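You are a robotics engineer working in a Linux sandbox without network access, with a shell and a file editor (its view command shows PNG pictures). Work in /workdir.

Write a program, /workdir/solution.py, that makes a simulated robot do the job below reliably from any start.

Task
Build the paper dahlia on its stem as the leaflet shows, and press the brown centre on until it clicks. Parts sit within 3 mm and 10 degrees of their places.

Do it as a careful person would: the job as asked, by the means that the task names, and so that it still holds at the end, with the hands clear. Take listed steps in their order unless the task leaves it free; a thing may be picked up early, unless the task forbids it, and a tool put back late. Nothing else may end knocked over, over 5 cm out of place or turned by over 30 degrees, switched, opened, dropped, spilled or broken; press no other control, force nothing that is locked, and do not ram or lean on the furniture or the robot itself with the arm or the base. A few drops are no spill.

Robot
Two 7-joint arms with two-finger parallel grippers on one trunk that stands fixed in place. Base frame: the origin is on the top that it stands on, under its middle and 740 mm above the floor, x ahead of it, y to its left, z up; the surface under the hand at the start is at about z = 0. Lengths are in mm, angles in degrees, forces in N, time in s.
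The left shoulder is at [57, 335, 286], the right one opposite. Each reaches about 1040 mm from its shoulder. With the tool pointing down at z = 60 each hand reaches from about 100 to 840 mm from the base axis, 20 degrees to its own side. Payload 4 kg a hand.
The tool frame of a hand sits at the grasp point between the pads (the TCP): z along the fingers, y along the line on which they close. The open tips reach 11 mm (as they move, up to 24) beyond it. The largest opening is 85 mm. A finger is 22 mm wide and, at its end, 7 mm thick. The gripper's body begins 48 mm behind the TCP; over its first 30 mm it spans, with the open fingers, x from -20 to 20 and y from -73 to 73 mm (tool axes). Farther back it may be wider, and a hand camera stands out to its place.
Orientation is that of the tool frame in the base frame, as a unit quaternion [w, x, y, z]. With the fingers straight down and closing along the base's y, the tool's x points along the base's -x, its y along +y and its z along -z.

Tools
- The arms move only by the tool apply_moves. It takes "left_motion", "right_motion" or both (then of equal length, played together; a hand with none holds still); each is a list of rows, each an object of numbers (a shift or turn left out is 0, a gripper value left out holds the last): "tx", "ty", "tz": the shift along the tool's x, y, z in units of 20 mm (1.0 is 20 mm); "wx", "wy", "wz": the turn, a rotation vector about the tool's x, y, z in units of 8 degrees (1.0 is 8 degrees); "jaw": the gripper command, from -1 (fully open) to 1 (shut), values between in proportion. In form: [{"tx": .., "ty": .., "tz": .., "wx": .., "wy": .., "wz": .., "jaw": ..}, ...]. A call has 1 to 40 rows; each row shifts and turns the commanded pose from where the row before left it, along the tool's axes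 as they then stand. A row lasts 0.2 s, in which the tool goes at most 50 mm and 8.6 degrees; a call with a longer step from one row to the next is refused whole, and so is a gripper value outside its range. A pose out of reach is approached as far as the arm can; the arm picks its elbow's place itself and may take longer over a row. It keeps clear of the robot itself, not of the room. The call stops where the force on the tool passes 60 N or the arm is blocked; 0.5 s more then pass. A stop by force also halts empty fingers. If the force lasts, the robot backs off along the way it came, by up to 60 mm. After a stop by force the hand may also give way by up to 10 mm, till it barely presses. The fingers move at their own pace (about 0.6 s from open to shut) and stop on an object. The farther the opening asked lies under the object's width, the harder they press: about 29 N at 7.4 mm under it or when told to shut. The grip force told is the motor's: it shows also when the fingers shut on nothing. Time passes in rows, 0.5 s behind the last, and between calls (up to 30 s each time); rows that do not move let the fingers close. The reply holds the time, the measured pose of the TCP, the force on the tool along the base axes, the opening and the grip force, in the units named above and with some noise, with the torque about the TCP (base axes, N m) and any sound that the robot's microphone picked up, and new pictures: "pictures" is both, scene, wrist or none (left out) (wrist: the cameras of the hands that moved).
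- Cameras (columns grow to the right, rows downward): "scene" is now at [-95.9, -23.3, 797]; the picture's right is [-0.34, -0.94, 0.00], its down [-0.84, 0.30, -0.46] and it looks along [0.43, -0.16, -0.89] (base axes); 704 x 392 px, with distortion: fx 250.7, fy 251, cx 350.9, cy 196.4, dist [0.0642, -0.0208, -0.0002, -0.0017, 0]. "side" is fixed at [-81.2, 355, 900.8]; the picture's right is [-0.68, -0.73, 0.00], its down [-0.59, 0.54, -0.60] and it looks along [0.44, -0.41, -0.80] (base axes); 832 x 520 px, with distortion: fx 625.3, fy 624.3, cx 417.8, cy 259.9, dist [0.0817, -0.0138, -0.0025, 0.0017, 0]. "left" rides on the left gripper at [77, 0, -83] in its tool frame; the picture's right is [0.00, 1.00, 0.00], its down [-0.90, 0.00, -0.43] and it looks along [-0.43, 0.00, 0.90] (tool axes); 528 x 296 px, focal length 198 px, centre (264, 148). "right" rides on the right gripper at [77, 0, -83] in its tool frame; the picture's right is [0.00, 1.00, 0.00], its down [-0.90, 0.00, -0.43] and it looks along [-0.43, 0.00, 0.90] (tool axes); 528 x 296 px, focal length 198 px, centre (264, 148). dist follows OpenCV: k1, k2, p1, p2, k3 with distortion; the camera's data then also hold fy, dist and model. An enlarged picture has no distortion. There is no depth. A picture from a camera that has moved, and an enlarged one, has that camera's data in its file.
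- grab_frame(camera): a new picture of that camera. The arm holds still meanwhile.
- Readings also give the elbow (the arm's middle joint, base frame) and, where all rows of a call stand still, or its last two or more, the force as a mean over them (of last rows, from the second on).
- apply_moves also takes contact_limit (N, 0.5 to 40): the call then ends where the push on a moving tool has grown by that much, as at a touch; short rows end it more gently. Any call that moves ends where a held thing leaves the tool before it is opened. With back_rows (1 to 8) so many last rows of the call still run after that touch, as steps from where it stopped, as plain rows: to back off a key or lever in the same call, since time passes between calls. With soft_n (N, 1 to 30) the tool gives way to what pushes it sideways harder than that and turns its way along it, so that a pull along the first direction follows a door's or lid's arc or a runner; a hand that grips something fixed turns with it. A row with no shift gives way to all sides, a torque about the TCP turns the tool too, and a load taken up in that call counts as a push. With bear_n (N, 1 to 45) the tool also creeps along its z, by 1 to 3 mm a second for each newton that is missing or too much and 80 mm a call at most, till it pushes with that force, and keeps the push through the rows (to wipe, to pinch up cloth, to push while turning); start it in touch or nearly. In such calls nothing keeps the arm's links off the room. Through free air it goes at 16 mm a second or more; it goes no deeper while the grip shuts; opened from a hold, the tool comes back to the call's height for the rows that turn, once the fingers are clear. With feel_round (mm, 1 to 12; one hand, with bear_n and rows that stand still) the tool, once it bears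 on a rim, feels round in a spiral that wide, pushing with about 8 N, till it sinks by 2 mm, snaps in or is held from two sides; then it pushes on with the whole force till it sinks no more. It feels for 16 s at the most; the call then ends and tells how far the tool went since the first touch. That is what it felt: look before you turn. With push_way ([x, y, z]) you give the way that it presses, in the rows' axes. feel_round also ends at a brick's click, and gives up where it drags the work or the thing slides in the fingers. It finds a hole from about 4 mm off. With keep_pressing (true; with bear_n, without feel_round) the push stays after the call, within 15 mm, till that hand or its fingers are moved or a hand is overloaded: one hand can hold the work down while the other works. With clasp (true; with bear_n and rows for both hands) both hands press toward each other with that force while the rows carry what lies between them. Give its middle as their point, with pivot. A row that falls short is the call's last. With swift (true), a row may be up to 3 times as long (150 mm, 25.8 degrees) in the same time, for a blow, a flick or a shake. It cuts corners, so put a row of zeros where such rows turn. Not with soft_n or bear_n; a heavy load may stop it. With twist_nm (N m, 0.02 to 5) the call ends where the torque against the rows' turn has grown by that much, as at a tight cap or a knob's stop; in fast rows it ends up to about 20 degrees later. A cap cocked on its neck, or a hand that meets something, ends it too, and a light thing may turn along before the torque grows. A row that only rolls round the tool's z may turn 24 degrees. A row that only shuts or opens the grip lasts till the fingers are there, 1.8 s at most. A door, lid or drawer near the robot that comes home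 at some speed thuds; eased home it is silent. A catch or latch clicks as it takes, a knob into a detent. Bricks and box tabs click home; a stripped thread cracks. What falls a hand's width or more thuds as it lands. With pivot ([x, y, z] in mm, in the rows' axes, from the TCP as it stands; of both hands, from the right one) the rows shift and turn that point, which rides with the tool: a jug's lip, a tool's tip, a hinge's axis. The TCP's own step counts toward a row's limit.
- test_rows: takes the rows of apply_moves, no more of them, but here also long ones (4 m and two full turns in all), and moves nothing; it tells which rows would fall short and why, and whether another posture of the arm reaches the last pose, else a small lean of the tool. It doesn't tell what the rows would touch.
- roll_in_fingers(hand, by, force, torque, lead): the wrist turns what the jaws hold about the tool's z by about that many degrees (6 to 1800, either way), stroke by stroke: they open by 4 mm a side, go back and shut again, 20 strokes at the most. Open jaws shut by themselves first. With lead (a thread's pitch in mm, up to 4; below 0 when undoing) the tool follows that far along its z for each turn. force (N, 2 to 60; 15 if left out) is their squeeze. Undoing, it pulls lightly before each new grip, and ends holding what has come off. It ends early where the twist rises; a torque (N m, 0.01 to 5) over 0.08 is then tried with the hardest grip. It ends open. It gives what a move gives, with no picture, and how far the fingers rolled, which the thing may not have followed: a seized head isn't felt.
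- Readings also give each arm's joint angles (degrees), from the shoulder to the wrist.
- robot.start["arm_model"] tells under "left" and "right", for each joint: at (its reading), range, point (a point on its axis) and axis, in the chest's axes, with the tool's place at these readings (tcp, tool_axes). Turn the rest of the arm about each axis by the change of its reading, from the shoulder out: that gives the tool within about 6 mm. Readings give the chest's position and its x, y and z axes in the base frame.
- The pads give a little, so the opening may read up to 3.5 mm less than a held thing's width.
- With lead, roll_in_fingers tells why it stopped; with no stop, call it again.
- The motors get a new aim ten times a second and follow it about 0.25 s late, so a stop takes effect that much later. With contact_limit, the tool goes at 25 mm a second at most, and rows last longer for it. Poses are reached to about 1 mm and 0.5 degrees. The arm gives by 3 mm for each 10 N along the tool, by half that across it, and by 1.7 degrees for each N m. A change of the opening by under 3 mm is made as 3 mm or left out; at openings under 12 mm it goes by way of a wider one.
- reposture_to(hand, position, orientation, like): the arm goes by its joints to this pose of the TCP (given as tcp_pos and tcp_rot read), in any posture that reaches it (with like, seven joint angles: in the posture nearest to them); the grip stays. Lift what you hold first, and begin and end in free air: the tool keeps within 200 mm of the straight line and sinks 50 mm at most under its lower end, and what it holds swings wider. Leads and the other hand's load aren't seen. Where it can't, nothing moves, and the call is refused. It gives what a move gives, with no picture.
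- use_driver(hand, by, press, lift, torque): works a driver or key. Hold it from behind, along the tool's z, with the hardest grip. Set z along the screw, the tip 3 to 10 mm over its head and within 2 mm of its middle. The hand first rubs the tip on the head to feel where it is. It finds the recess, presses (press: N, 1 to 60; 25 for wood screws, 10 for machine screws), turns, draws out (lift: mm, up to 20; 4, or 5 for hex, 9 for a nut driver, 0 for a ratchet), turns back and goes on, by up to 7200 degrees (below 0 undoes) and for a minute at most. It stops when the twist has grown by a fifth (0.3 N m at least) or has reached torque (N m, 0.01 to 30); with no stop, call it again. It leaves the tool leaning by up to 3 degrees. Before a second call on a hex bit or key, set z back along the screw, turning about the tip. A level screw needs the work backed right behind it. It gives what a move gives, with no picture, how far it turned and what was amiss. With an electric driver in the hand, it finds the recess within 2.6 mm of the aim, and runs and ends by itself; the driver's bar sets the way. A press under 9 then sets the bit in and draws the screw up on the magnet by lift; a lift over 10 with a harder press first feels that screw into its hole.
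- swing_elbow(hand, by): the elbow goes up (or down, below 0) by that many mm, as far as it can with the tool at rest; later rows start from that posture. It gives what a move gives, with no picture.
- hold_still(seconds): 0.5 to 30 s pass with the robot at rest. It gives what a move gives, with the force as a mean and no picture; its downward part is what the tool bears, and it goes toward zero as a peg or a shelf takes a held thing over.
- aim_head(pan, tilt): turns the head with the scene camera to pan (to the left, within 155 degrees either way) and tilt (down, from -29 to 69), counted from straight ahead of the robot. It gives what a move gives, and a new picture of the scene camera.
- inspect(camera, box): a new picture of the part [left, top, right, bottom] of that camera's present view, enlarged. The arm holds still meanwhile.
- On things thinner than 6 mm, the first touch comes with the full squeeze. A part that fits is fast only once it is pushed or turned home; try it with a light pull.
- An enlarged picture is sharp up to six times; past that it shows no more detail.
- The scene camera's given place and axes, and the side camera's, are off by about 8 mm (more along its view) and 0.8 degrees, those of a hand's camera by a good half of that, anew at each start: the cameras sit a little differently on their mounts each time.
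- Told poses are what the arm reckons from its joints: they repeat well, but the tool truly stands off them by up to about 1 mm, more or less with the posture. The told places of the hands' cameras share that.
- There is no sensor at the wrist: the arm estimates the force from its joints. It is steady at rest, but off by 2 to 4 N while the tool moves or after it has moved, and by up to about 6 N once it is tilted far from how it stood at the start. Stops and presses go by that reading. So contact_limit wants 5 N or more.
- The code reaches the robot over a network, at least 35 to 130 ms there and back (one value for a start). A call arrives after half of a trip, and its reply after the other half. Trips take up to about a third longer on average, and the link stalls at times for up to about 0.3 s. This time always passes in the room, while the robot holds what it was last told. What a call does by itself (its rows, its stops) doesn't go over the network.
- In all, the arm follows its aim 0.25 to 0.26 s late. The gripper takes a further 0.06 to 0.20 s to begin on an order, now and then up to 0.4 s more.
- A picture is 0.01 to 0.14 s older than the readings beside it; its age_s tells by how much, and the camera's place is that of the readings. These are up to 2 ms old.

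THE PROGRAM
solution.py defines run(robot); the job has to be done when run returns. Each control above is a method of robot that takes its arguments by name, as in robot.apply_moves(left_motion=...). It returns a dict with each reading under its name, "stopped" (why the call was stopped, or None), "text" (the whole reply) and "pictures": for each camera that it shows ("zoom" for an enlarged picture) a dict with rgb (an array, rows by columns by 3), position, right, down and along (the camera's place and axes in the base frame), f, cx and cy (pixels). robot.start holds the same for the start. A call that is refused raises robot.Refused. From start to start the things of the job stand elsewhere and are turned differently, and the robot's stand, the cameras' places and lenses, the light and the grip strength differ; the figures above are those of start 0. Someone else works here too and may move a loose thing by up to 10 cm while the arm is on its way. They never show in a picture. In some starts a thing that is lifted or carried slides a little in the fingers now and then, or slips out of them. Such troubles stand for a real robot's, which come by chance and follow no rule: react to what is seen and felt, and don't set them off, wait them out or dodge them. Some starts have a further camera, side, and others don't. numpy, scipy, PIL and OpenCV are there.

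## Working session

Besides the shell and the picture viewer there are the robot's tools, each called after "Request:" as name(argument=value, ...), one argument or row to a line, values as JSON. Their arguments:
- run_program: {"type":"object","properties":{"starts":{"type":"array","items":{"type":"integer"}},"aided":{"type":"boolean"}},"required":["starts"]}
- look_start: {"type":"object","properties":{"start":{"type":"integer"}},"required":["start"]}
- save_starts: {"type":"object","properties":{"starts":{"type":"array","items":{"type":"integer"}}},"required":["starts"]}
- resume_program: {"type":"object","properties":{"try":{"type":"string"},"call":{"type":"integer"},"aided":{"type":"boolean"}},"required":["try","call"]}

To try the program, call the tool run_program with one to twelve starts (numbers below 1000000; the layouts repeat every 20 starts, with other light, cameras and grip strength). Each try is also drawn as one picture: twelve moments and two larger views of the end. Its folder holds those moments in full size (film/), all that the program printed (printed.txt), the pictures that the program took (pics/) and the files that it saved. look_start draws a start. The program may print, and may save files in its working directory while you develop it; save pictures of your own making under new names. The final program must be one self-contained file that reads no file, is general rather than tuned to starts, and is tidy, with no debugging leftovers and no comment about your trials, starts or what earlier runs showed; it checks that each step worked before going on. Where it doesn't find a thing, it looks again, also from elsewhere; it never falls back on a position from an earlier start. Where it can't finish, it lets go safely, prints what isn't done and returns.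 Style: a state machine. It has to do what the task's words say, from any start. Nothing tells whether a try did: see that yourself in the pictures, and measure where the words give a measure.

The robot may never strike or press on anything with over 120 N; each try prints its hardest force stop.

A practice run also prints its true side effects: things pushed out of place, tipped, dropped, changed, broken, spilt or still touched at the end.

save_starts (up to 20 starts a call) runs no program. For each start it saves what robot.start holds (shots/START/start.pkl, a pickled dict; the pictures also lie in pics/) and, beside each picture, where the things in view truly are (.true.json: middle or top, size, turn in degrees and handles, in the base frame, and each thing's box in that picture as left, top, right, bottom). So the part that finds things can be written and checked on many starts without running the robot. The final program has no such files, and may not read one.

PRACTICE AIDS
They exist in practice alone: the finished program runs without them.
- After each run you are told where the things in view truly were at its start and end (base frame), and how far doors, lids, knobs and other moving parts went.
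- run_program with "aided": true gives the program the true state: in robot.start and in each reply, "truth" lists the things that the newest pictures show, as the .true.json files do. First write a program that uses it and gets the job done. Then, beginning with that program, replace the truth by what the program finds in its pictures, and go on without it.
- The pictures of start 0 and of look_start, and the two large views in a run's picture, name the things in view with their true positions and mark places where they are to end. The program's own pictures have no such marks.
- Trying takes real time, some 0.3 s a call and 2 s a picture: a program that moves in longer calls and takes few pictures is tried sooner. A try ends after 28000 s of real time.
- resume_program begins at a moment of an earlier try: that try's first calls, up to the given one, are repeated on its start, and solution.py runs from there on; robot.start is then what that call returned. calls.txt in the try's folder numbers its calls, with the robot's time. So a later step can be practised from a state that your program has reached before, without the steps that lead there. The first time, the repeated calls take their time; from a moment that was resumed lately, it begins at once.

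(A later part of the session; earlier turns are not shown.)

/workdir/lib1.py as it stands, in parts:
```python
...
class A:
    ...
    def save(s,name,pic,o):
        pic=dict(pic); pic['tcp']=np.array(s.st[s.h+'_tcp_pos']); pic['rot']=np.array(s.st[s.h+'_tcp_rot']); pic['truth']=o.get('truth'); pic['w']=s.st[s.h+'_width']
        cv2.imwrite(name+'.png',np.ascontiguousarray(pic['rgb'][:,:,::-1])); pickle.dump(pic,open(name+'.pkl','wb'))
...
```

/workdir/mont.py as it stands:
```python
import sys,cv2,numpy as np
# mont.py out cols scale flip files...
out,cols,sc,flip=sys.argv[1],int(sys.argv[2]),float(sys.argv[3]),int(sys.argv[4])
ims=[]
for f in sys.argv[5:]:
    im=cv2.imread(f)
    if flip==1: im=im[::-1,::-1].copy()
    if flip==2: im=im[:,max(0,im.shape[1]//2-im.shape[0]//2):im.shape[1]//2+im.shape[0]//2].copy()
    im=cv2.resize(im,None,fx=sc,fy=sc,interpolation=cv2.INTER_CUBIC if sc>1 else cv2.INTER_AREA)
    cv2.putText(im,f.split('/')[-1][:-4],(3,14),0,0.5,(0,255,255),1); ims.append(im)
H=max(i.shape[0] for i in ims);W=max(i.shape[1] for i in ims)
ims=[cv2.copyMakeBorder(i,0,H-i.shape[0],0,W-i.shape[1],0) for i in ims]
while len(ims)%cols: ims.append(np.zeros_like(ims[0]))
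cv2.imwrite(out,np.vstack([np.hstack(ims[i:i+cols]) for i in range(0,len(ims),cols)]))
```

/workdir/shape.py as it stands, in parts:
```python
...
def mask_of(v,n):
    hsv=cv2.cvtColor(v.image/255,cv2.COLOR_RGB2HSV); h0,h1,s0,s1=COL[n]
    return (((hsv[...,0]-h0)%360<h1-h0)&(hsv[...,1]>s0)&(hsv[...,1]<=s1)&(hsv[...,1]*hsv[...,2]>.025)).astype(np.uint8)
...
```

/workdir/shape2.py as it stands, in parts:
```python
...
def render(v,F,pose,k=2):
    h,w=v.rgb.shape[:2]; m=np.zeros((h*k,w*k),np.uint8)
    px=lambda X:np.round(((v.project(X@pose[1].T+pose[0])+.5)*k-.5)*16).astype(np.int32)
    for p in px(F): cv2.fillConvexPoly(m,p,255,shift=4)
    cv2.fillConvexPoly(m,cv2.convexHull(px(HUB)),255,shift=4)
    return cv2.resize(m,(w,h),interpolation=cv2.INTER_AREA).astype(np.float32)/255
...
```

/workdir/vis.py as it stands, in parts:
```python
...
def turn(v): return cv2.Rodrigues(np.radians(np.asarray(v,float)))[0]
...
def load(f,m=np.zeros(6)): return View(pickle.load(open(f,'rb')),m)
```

View /workdir/pics/m1.png

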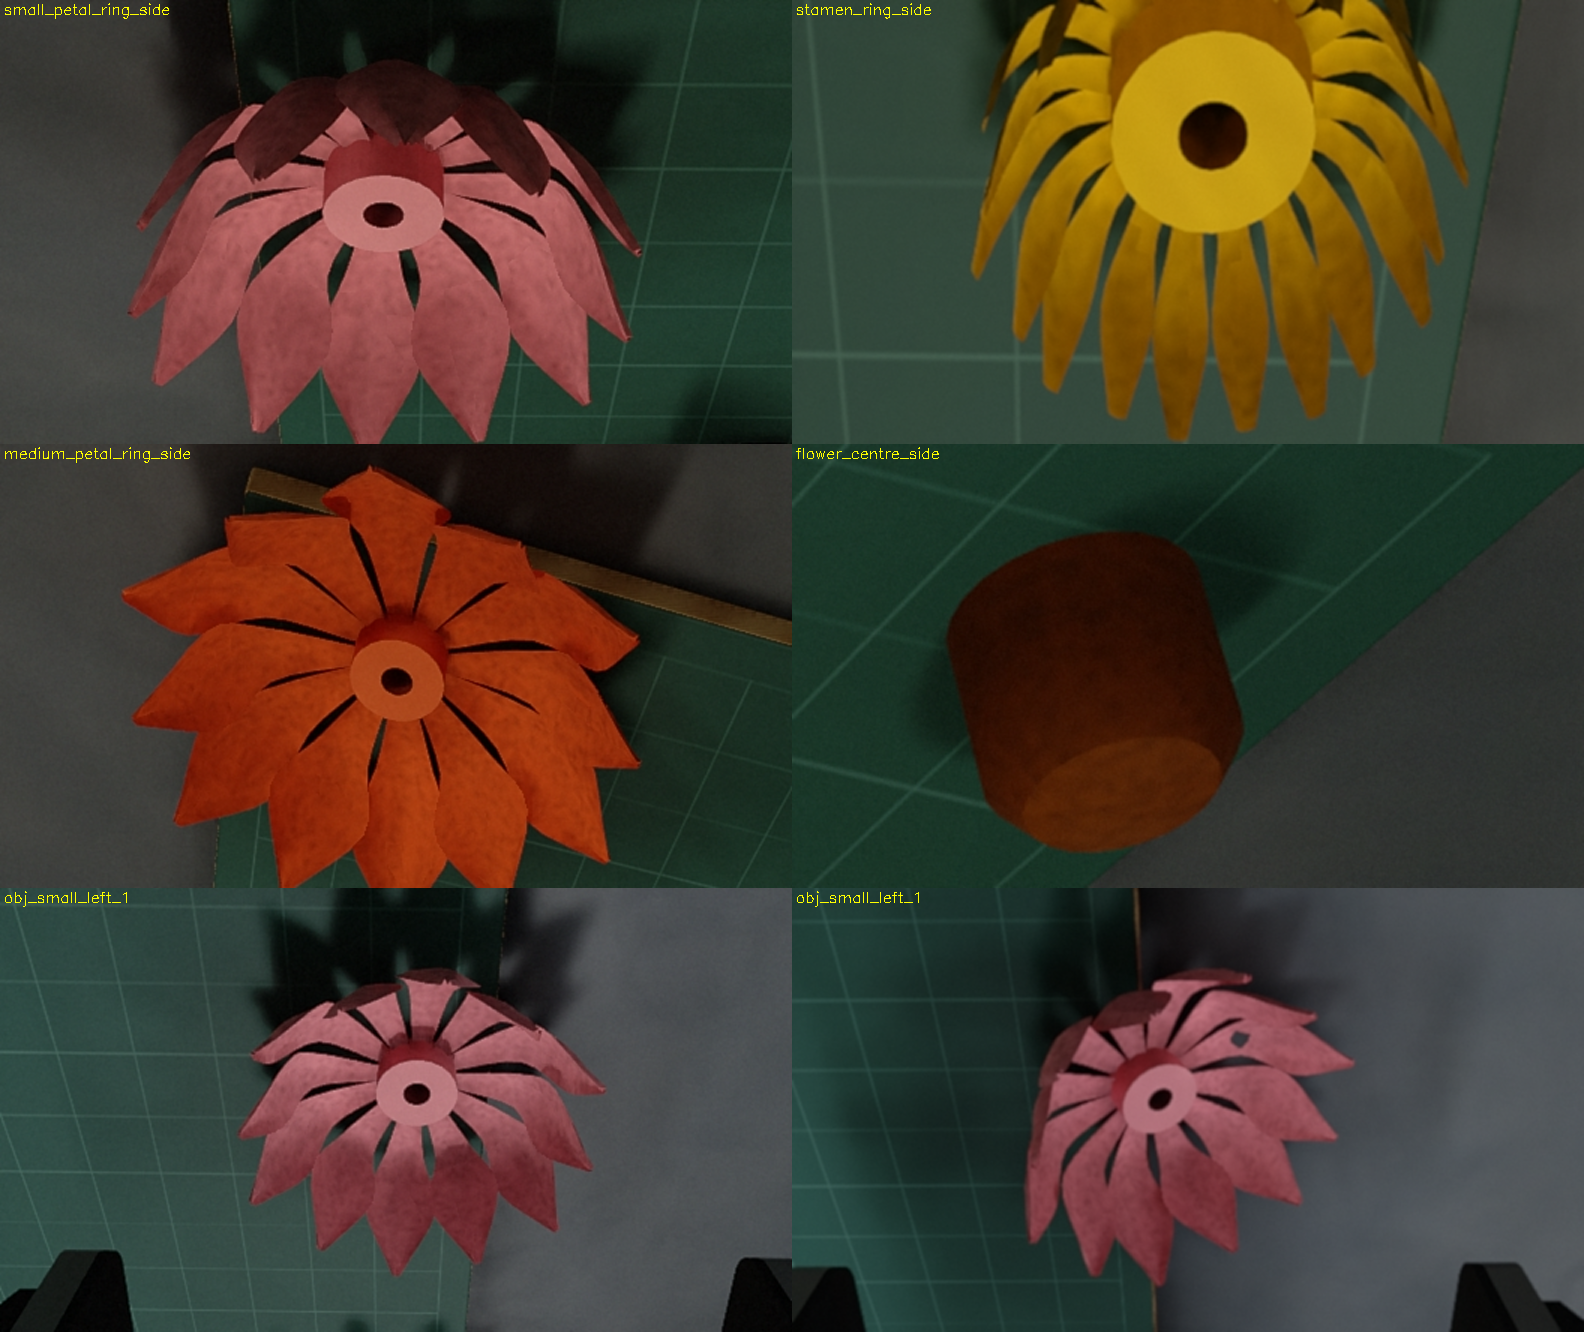

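```bash
cd /workdir && cat > shape3.py <<'E'
from vis import *
from shape import mask_of
from shape2 import render
import glob,sys
np.set_printoptions(precision=2,suppress=True,linewidth=170)
# shape: spine r,z (6 knots after the root), half widths (7), cup; short petal = scale + raise
def build(q,fold,kinds):
    L,z0,cup,short,up,pitch=q[:6]; th=np.radians(q[6:12]); w=q[12:19]
    ds=np.diff([0,.2,.4,.55,.7,.85,1.]); P=[]
    for k in range(kinds):
        s=short**k; t=th+np.radians(pitch)*k; tn=np.r_[t[0],(t[1:]+t[:-1])/2,t[-1]]
        r=8.5+s*L*np.r_[0,np.cumsum(np.cos(t)*ds)]; z=z0+up*k+s*L*np.r_[0,np.cumsum(np.sin(t)*ds)]
        lift=cup*w**2/w.max(); e=np.stack([r-lift*np.sin(tn),w,z+lift*np.cos(tn)],1)
        P.append(np.stack([e,np.stack([r,0*r,z],1),e*[1,-1,1]],1))
    n=fold*kinds
    P=np.array([P[k%kinds]@turn([0,0,360*k/n]).T for k in range(n)])
    return np.stack([P[:,:-1,:-1],P[:,1:,:-1],P[:,1:,1:],P[:,:-1,1:]],3).reshape(-1,4,3)
pr=np.array([.25,.38,.6,.9,1,.55,.06])
INIT=dict(calyx=(6,1,[47.7,1.5,.2,1,0,0,2,2,2,2,2,2,*(10.9*pr)]),largest=(7,2,[72.5,1.5,.2,.925,.7,1,1,3,7,10,13,15,*(14.7*pr)]),
 large=(7,2,[64,1.5,.2,.925,.7,2,2,8,18,25,28,30,*(14*pr)]),medium=(6,2,[57,1.5,.2,.925,.7,2,4,12,32,42,48,50,*(13*pr)]),
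 small=(6,2,[50,1.5,.2,.925,.7,2,6,16,45,60,66,70,*(11*pr)]),stamen=(10,2,[30,1.5,.2,.925,.7,2,10,30,65,78,82,85,1.3,1.8,2.5,3,3,2.2,1]))
if __name__=='__main__':
  for n in sys.argv[1:]:
    fold,kinds,q=INIT[n]; G=[]; sg=[]
    for R in ('runs/010_start7','runs/010_start11','runs/005_start6'):
        if '005' in R:
            if n not in('small','medium','stamen'): continue
            fs=glob.glob(f'{R}/{n}_*side.pkl'); V=[load(fs[0])]
            import json; T=json.load(open(glob.glob('shots/6/pics/*scene.true.json')[0]))['things']+json.load(open(glob.glob('shots/6/pics/*side.true.json')[0]))['things']
        else:
            fs=sorted(glob.glob(f'{R}/obj_{n}_*.pkl'))[:4]; h=fs[0].split('_')[-2]; V=[load(f,np.load(f'{R}/mount_{h}.npy')) for f in fs]
            T=pickle.load(open(fs[0],'rb'))['truth']
        t=[t for t in T if t['name'].split()[0]==n][0]
        if t['tilt']>2: continue
        Rm=turn([0,0,t['yaw']]); p=np.array([*t['centre'][:2],t['foot_top_z'][0]])-Rm[:,0]*{'largest':3,'large':2.5}.get(n,0)
        for v in V: v.m=mask_of(v,n).astype(np.float32)
        if '005' in R:
            g=np.arange(-7,7.1,1.); f=build(np.array(q,float),fold,kinds)
            p=min((p+[a,b,0] for a in g for b in g),key=lambda p:abs(render(V[0],f,(p,Rm),1)-V[0].m).sum())
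        G.append((V,p,Rm)); sg+=[2,2,4 if '005' in R else .3,2]
    def poses(y): return [(p+y[4*i:4*i+3],turn([0,0,y[4*i+3]])@Rm) for i,(V,p,Rm) in enumerate(G)]
    ny=4*len(G); u=.4 if n=='stamen' else 1
    x=np.r_[np.zeros(ny),q]; x0=x.copy()
    sg=np.r_[sg,5,.2,.15,.03,.3,3,np.full(6,8),np.full(7,1.2*u)]
    st=np.r_[np.full(ny,.3),.4,.3,.05,.008,.3,.5,np.full(6,2),np.full(7,.5*u)]
    F=lambda x:build(x[ny:],fold,kinds)
    for s in (5,4,4,3,3,3,2,2,2,1.5,1.5,1.5):
        def r(x):
            f=F(x); return np.concatenate([cv2.GaussianBlur(render(v,f,pose)-v.m,(0,0),s)[::2,::2].ravel() for (V,_,_),pose in zip(G,poses(x)) for v in V]+[(x-x0)/sg*.7])
        r0=r(x); J=np.stack([(r(x+d)-r(x-d))/2 for d in np.diag(st)],1); w=1/(1+(r0/.5)**2); w[-len(x):]=1
        x=x-st*np.linalg.solve(J.T@(J*w[:,None])+.05*np.eye(len(x)),J.T@(w*r0))
    print(n,x[:ny],'\n',x[ny:]); np.save(f'shape_{n}.npy',x[ny:])
    f=F(x).reshape(-1,3); print(' size',np.ptp(f,axis=0),f[:,2].max())
    ims=[]
    for g,k in ((0,0),(0,1),(0,2),(-1,0)):
        v=G[g][0][k]; s=render(v,F(x),poses(x)[g])>.5; m=v.m>0; im=v.rgb[:,:,::-1].copy(); im[s&~m]=(255,255,0); im[~s&m]=255; ims.append(im[:,70:460])
    cv2.imwrite(f'pics/shape_{n}.png',np.hstack(ims))
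E
export OMP_NUM_THREADS=1; (python3 shape3.py calyx largest large >a.txt &  python3 shape3.py medium small stamen > b.txt; wait); cat a.txt b.txt; python3 mont.py pics/m1.png 1 1 0 pics/shape_{medium,small,stamen}.png
```

```text
calyx [ 0.97  0.2   0.19  0.18 -0.38  0.39  0.33 -0.5 ] 
 [47.8   1.35  0.17  1.    0.    0.    4.63  3.1   0.56  0.52 10.24  0.59  3.59  4.1   5.7   8.59 10.94  6.86  1.1 ]
 size [112.28  98.34   3.41] 4.758402333986165
largest [ 0.09 -0.89 -0.05 -0.04  1.05 -0.27  0.08  0.41] 
 [72.75  1.52  0.14  0.92  0.75  0.75  0.58  3.92 11.43  7.96 15.69 11.55  3.67  5.88  8.35 13.08 14.69  8.04  0.57]
 size [154.78 156.76  10.79] 12.311882313785324
large [ 0.97 -0.47  0.18 -0.09 -0.67  0.42  0.1  -0.49] 
 [64.38  1.63  0.15  0.93  0.65  1.48 -0.14  4.82 18.5  22.1  36.62 26.36  3.5   5.32  8.4  13.69 13.62  7.29  0.88]
 size [132.51 134.37  18.6 ] 20.18972724033826
medium [-0.23 -0.63  0.04 -0.5  -0.02 -0.69 -0.91 -0.37] 
 [57.04  1.51  0.11  0.94  0.22  2.63 14.64  1.09 30.81 47.24 50.82 41.52  2.22  5.12  8.22 16.13 11.5   6.43  1.02]
 size [111.83 103.54  26.67] 28.175404241710638
small [-0.24 -0.66  0.2  -0.08 -0.02 -3.81 -3.16 -0.19] 
 [52.57  1.48  0.4   0.97 -0.23  3.8   1.93 11.12 44.16 64.62 80.09 64.49  3.15  4.3   6.65 10.66  9.36  5.51  1.1 ]
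 size [86.23 79.84 31.  ] 32.25628993802043
stamen [ 0.54  0.75  0.26  0.19 -0.67  0.46 -0.27 -0.   -0.54  3.32 -7.53 -0.23] 
 [31.3   1.28  0.38  0.98  0.23  4.59 -4.92 43.29 56.79 76.32 83.04 81.6   2.39  2.04  2.76  3.27  2.92  2.05  1.01]
 size [48.46 46.49 23.09] 23.83554772856462
```

View /workdir/pics/m1.png

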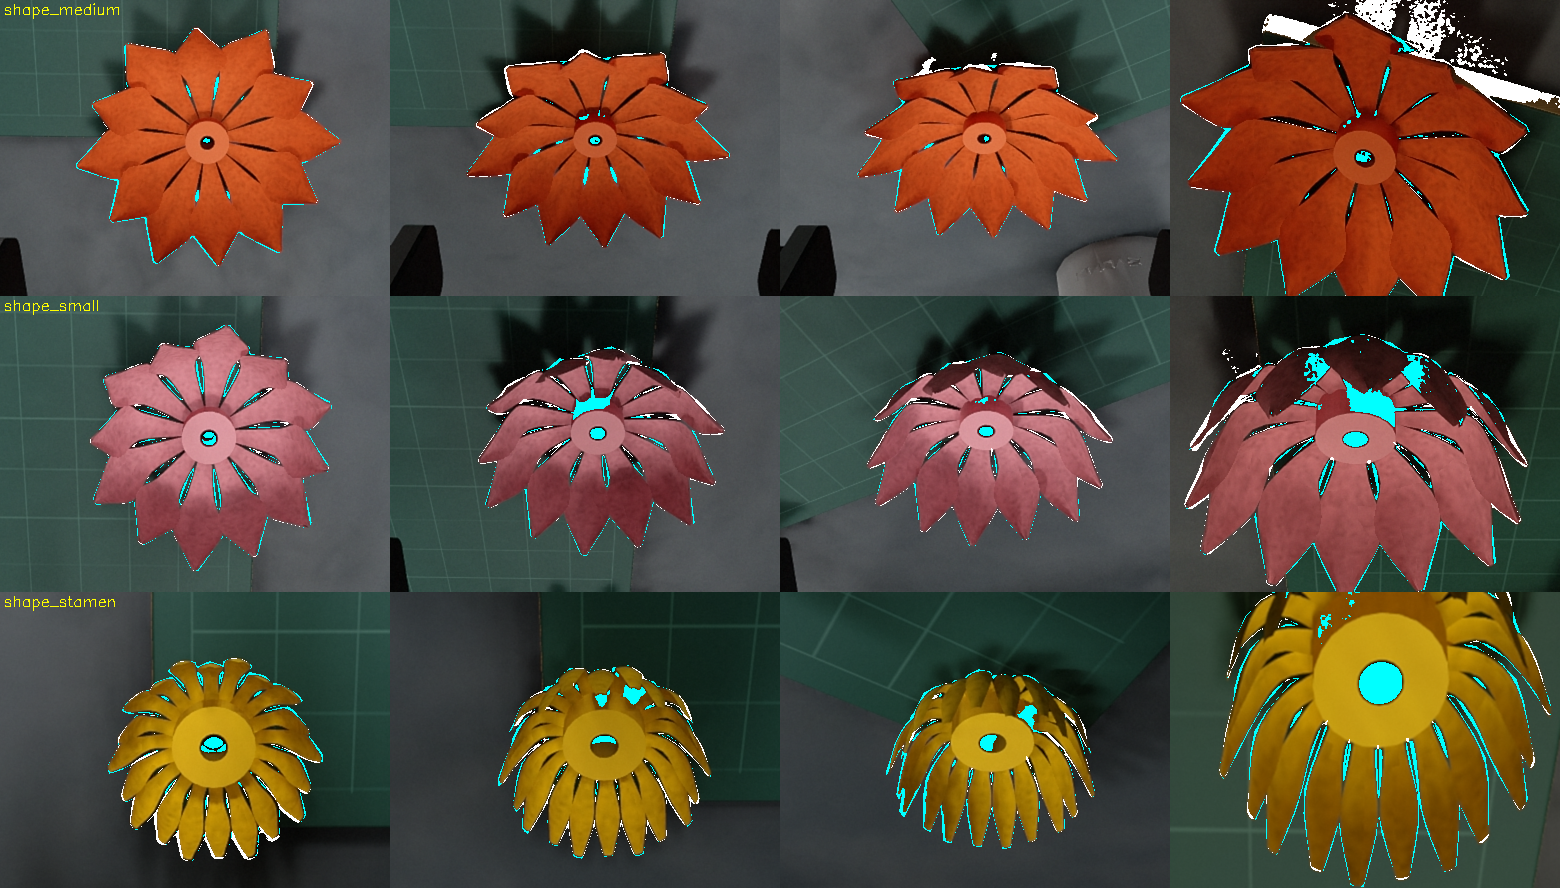

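```bash
cd /workdir && python3 mont.py pics/m1.png 3 1 0 runs/010_start7/cal_left_0.png runs/010_start11/cal_right_0.png runs/010_start7/cal_left_1.png runs/009_start6/{0,2,4,5,6}_2over.png runs/009_start6/pushed.png runs/009_start6/{1,4,6}_5done.png && python3 mont.py pics/m2.png 2 1 0 runs/010_start11/scene{,0,1,2}.png; ls runs/010_start7/pics | head -8; cat runs/010_start7/pics/$(ls runs/010_start7/pics | grep zoom.json | head -1)
```

```text
000_left.json
000_left.png
000_right.json
000_right.png
000_scene.json
000_scene.png
000_side.json
000_side.png
{"position": [-88.2, -0.0, 800.2], "right": [0.0005, -1.0, 0.0], "down": [-0.866, -0.0005, -0.5], "along": [0.5, 0.0003, -0.866], "f": 652.6, "cx": 563.3, "cy": 181.7, "age_s": 0.031}
```

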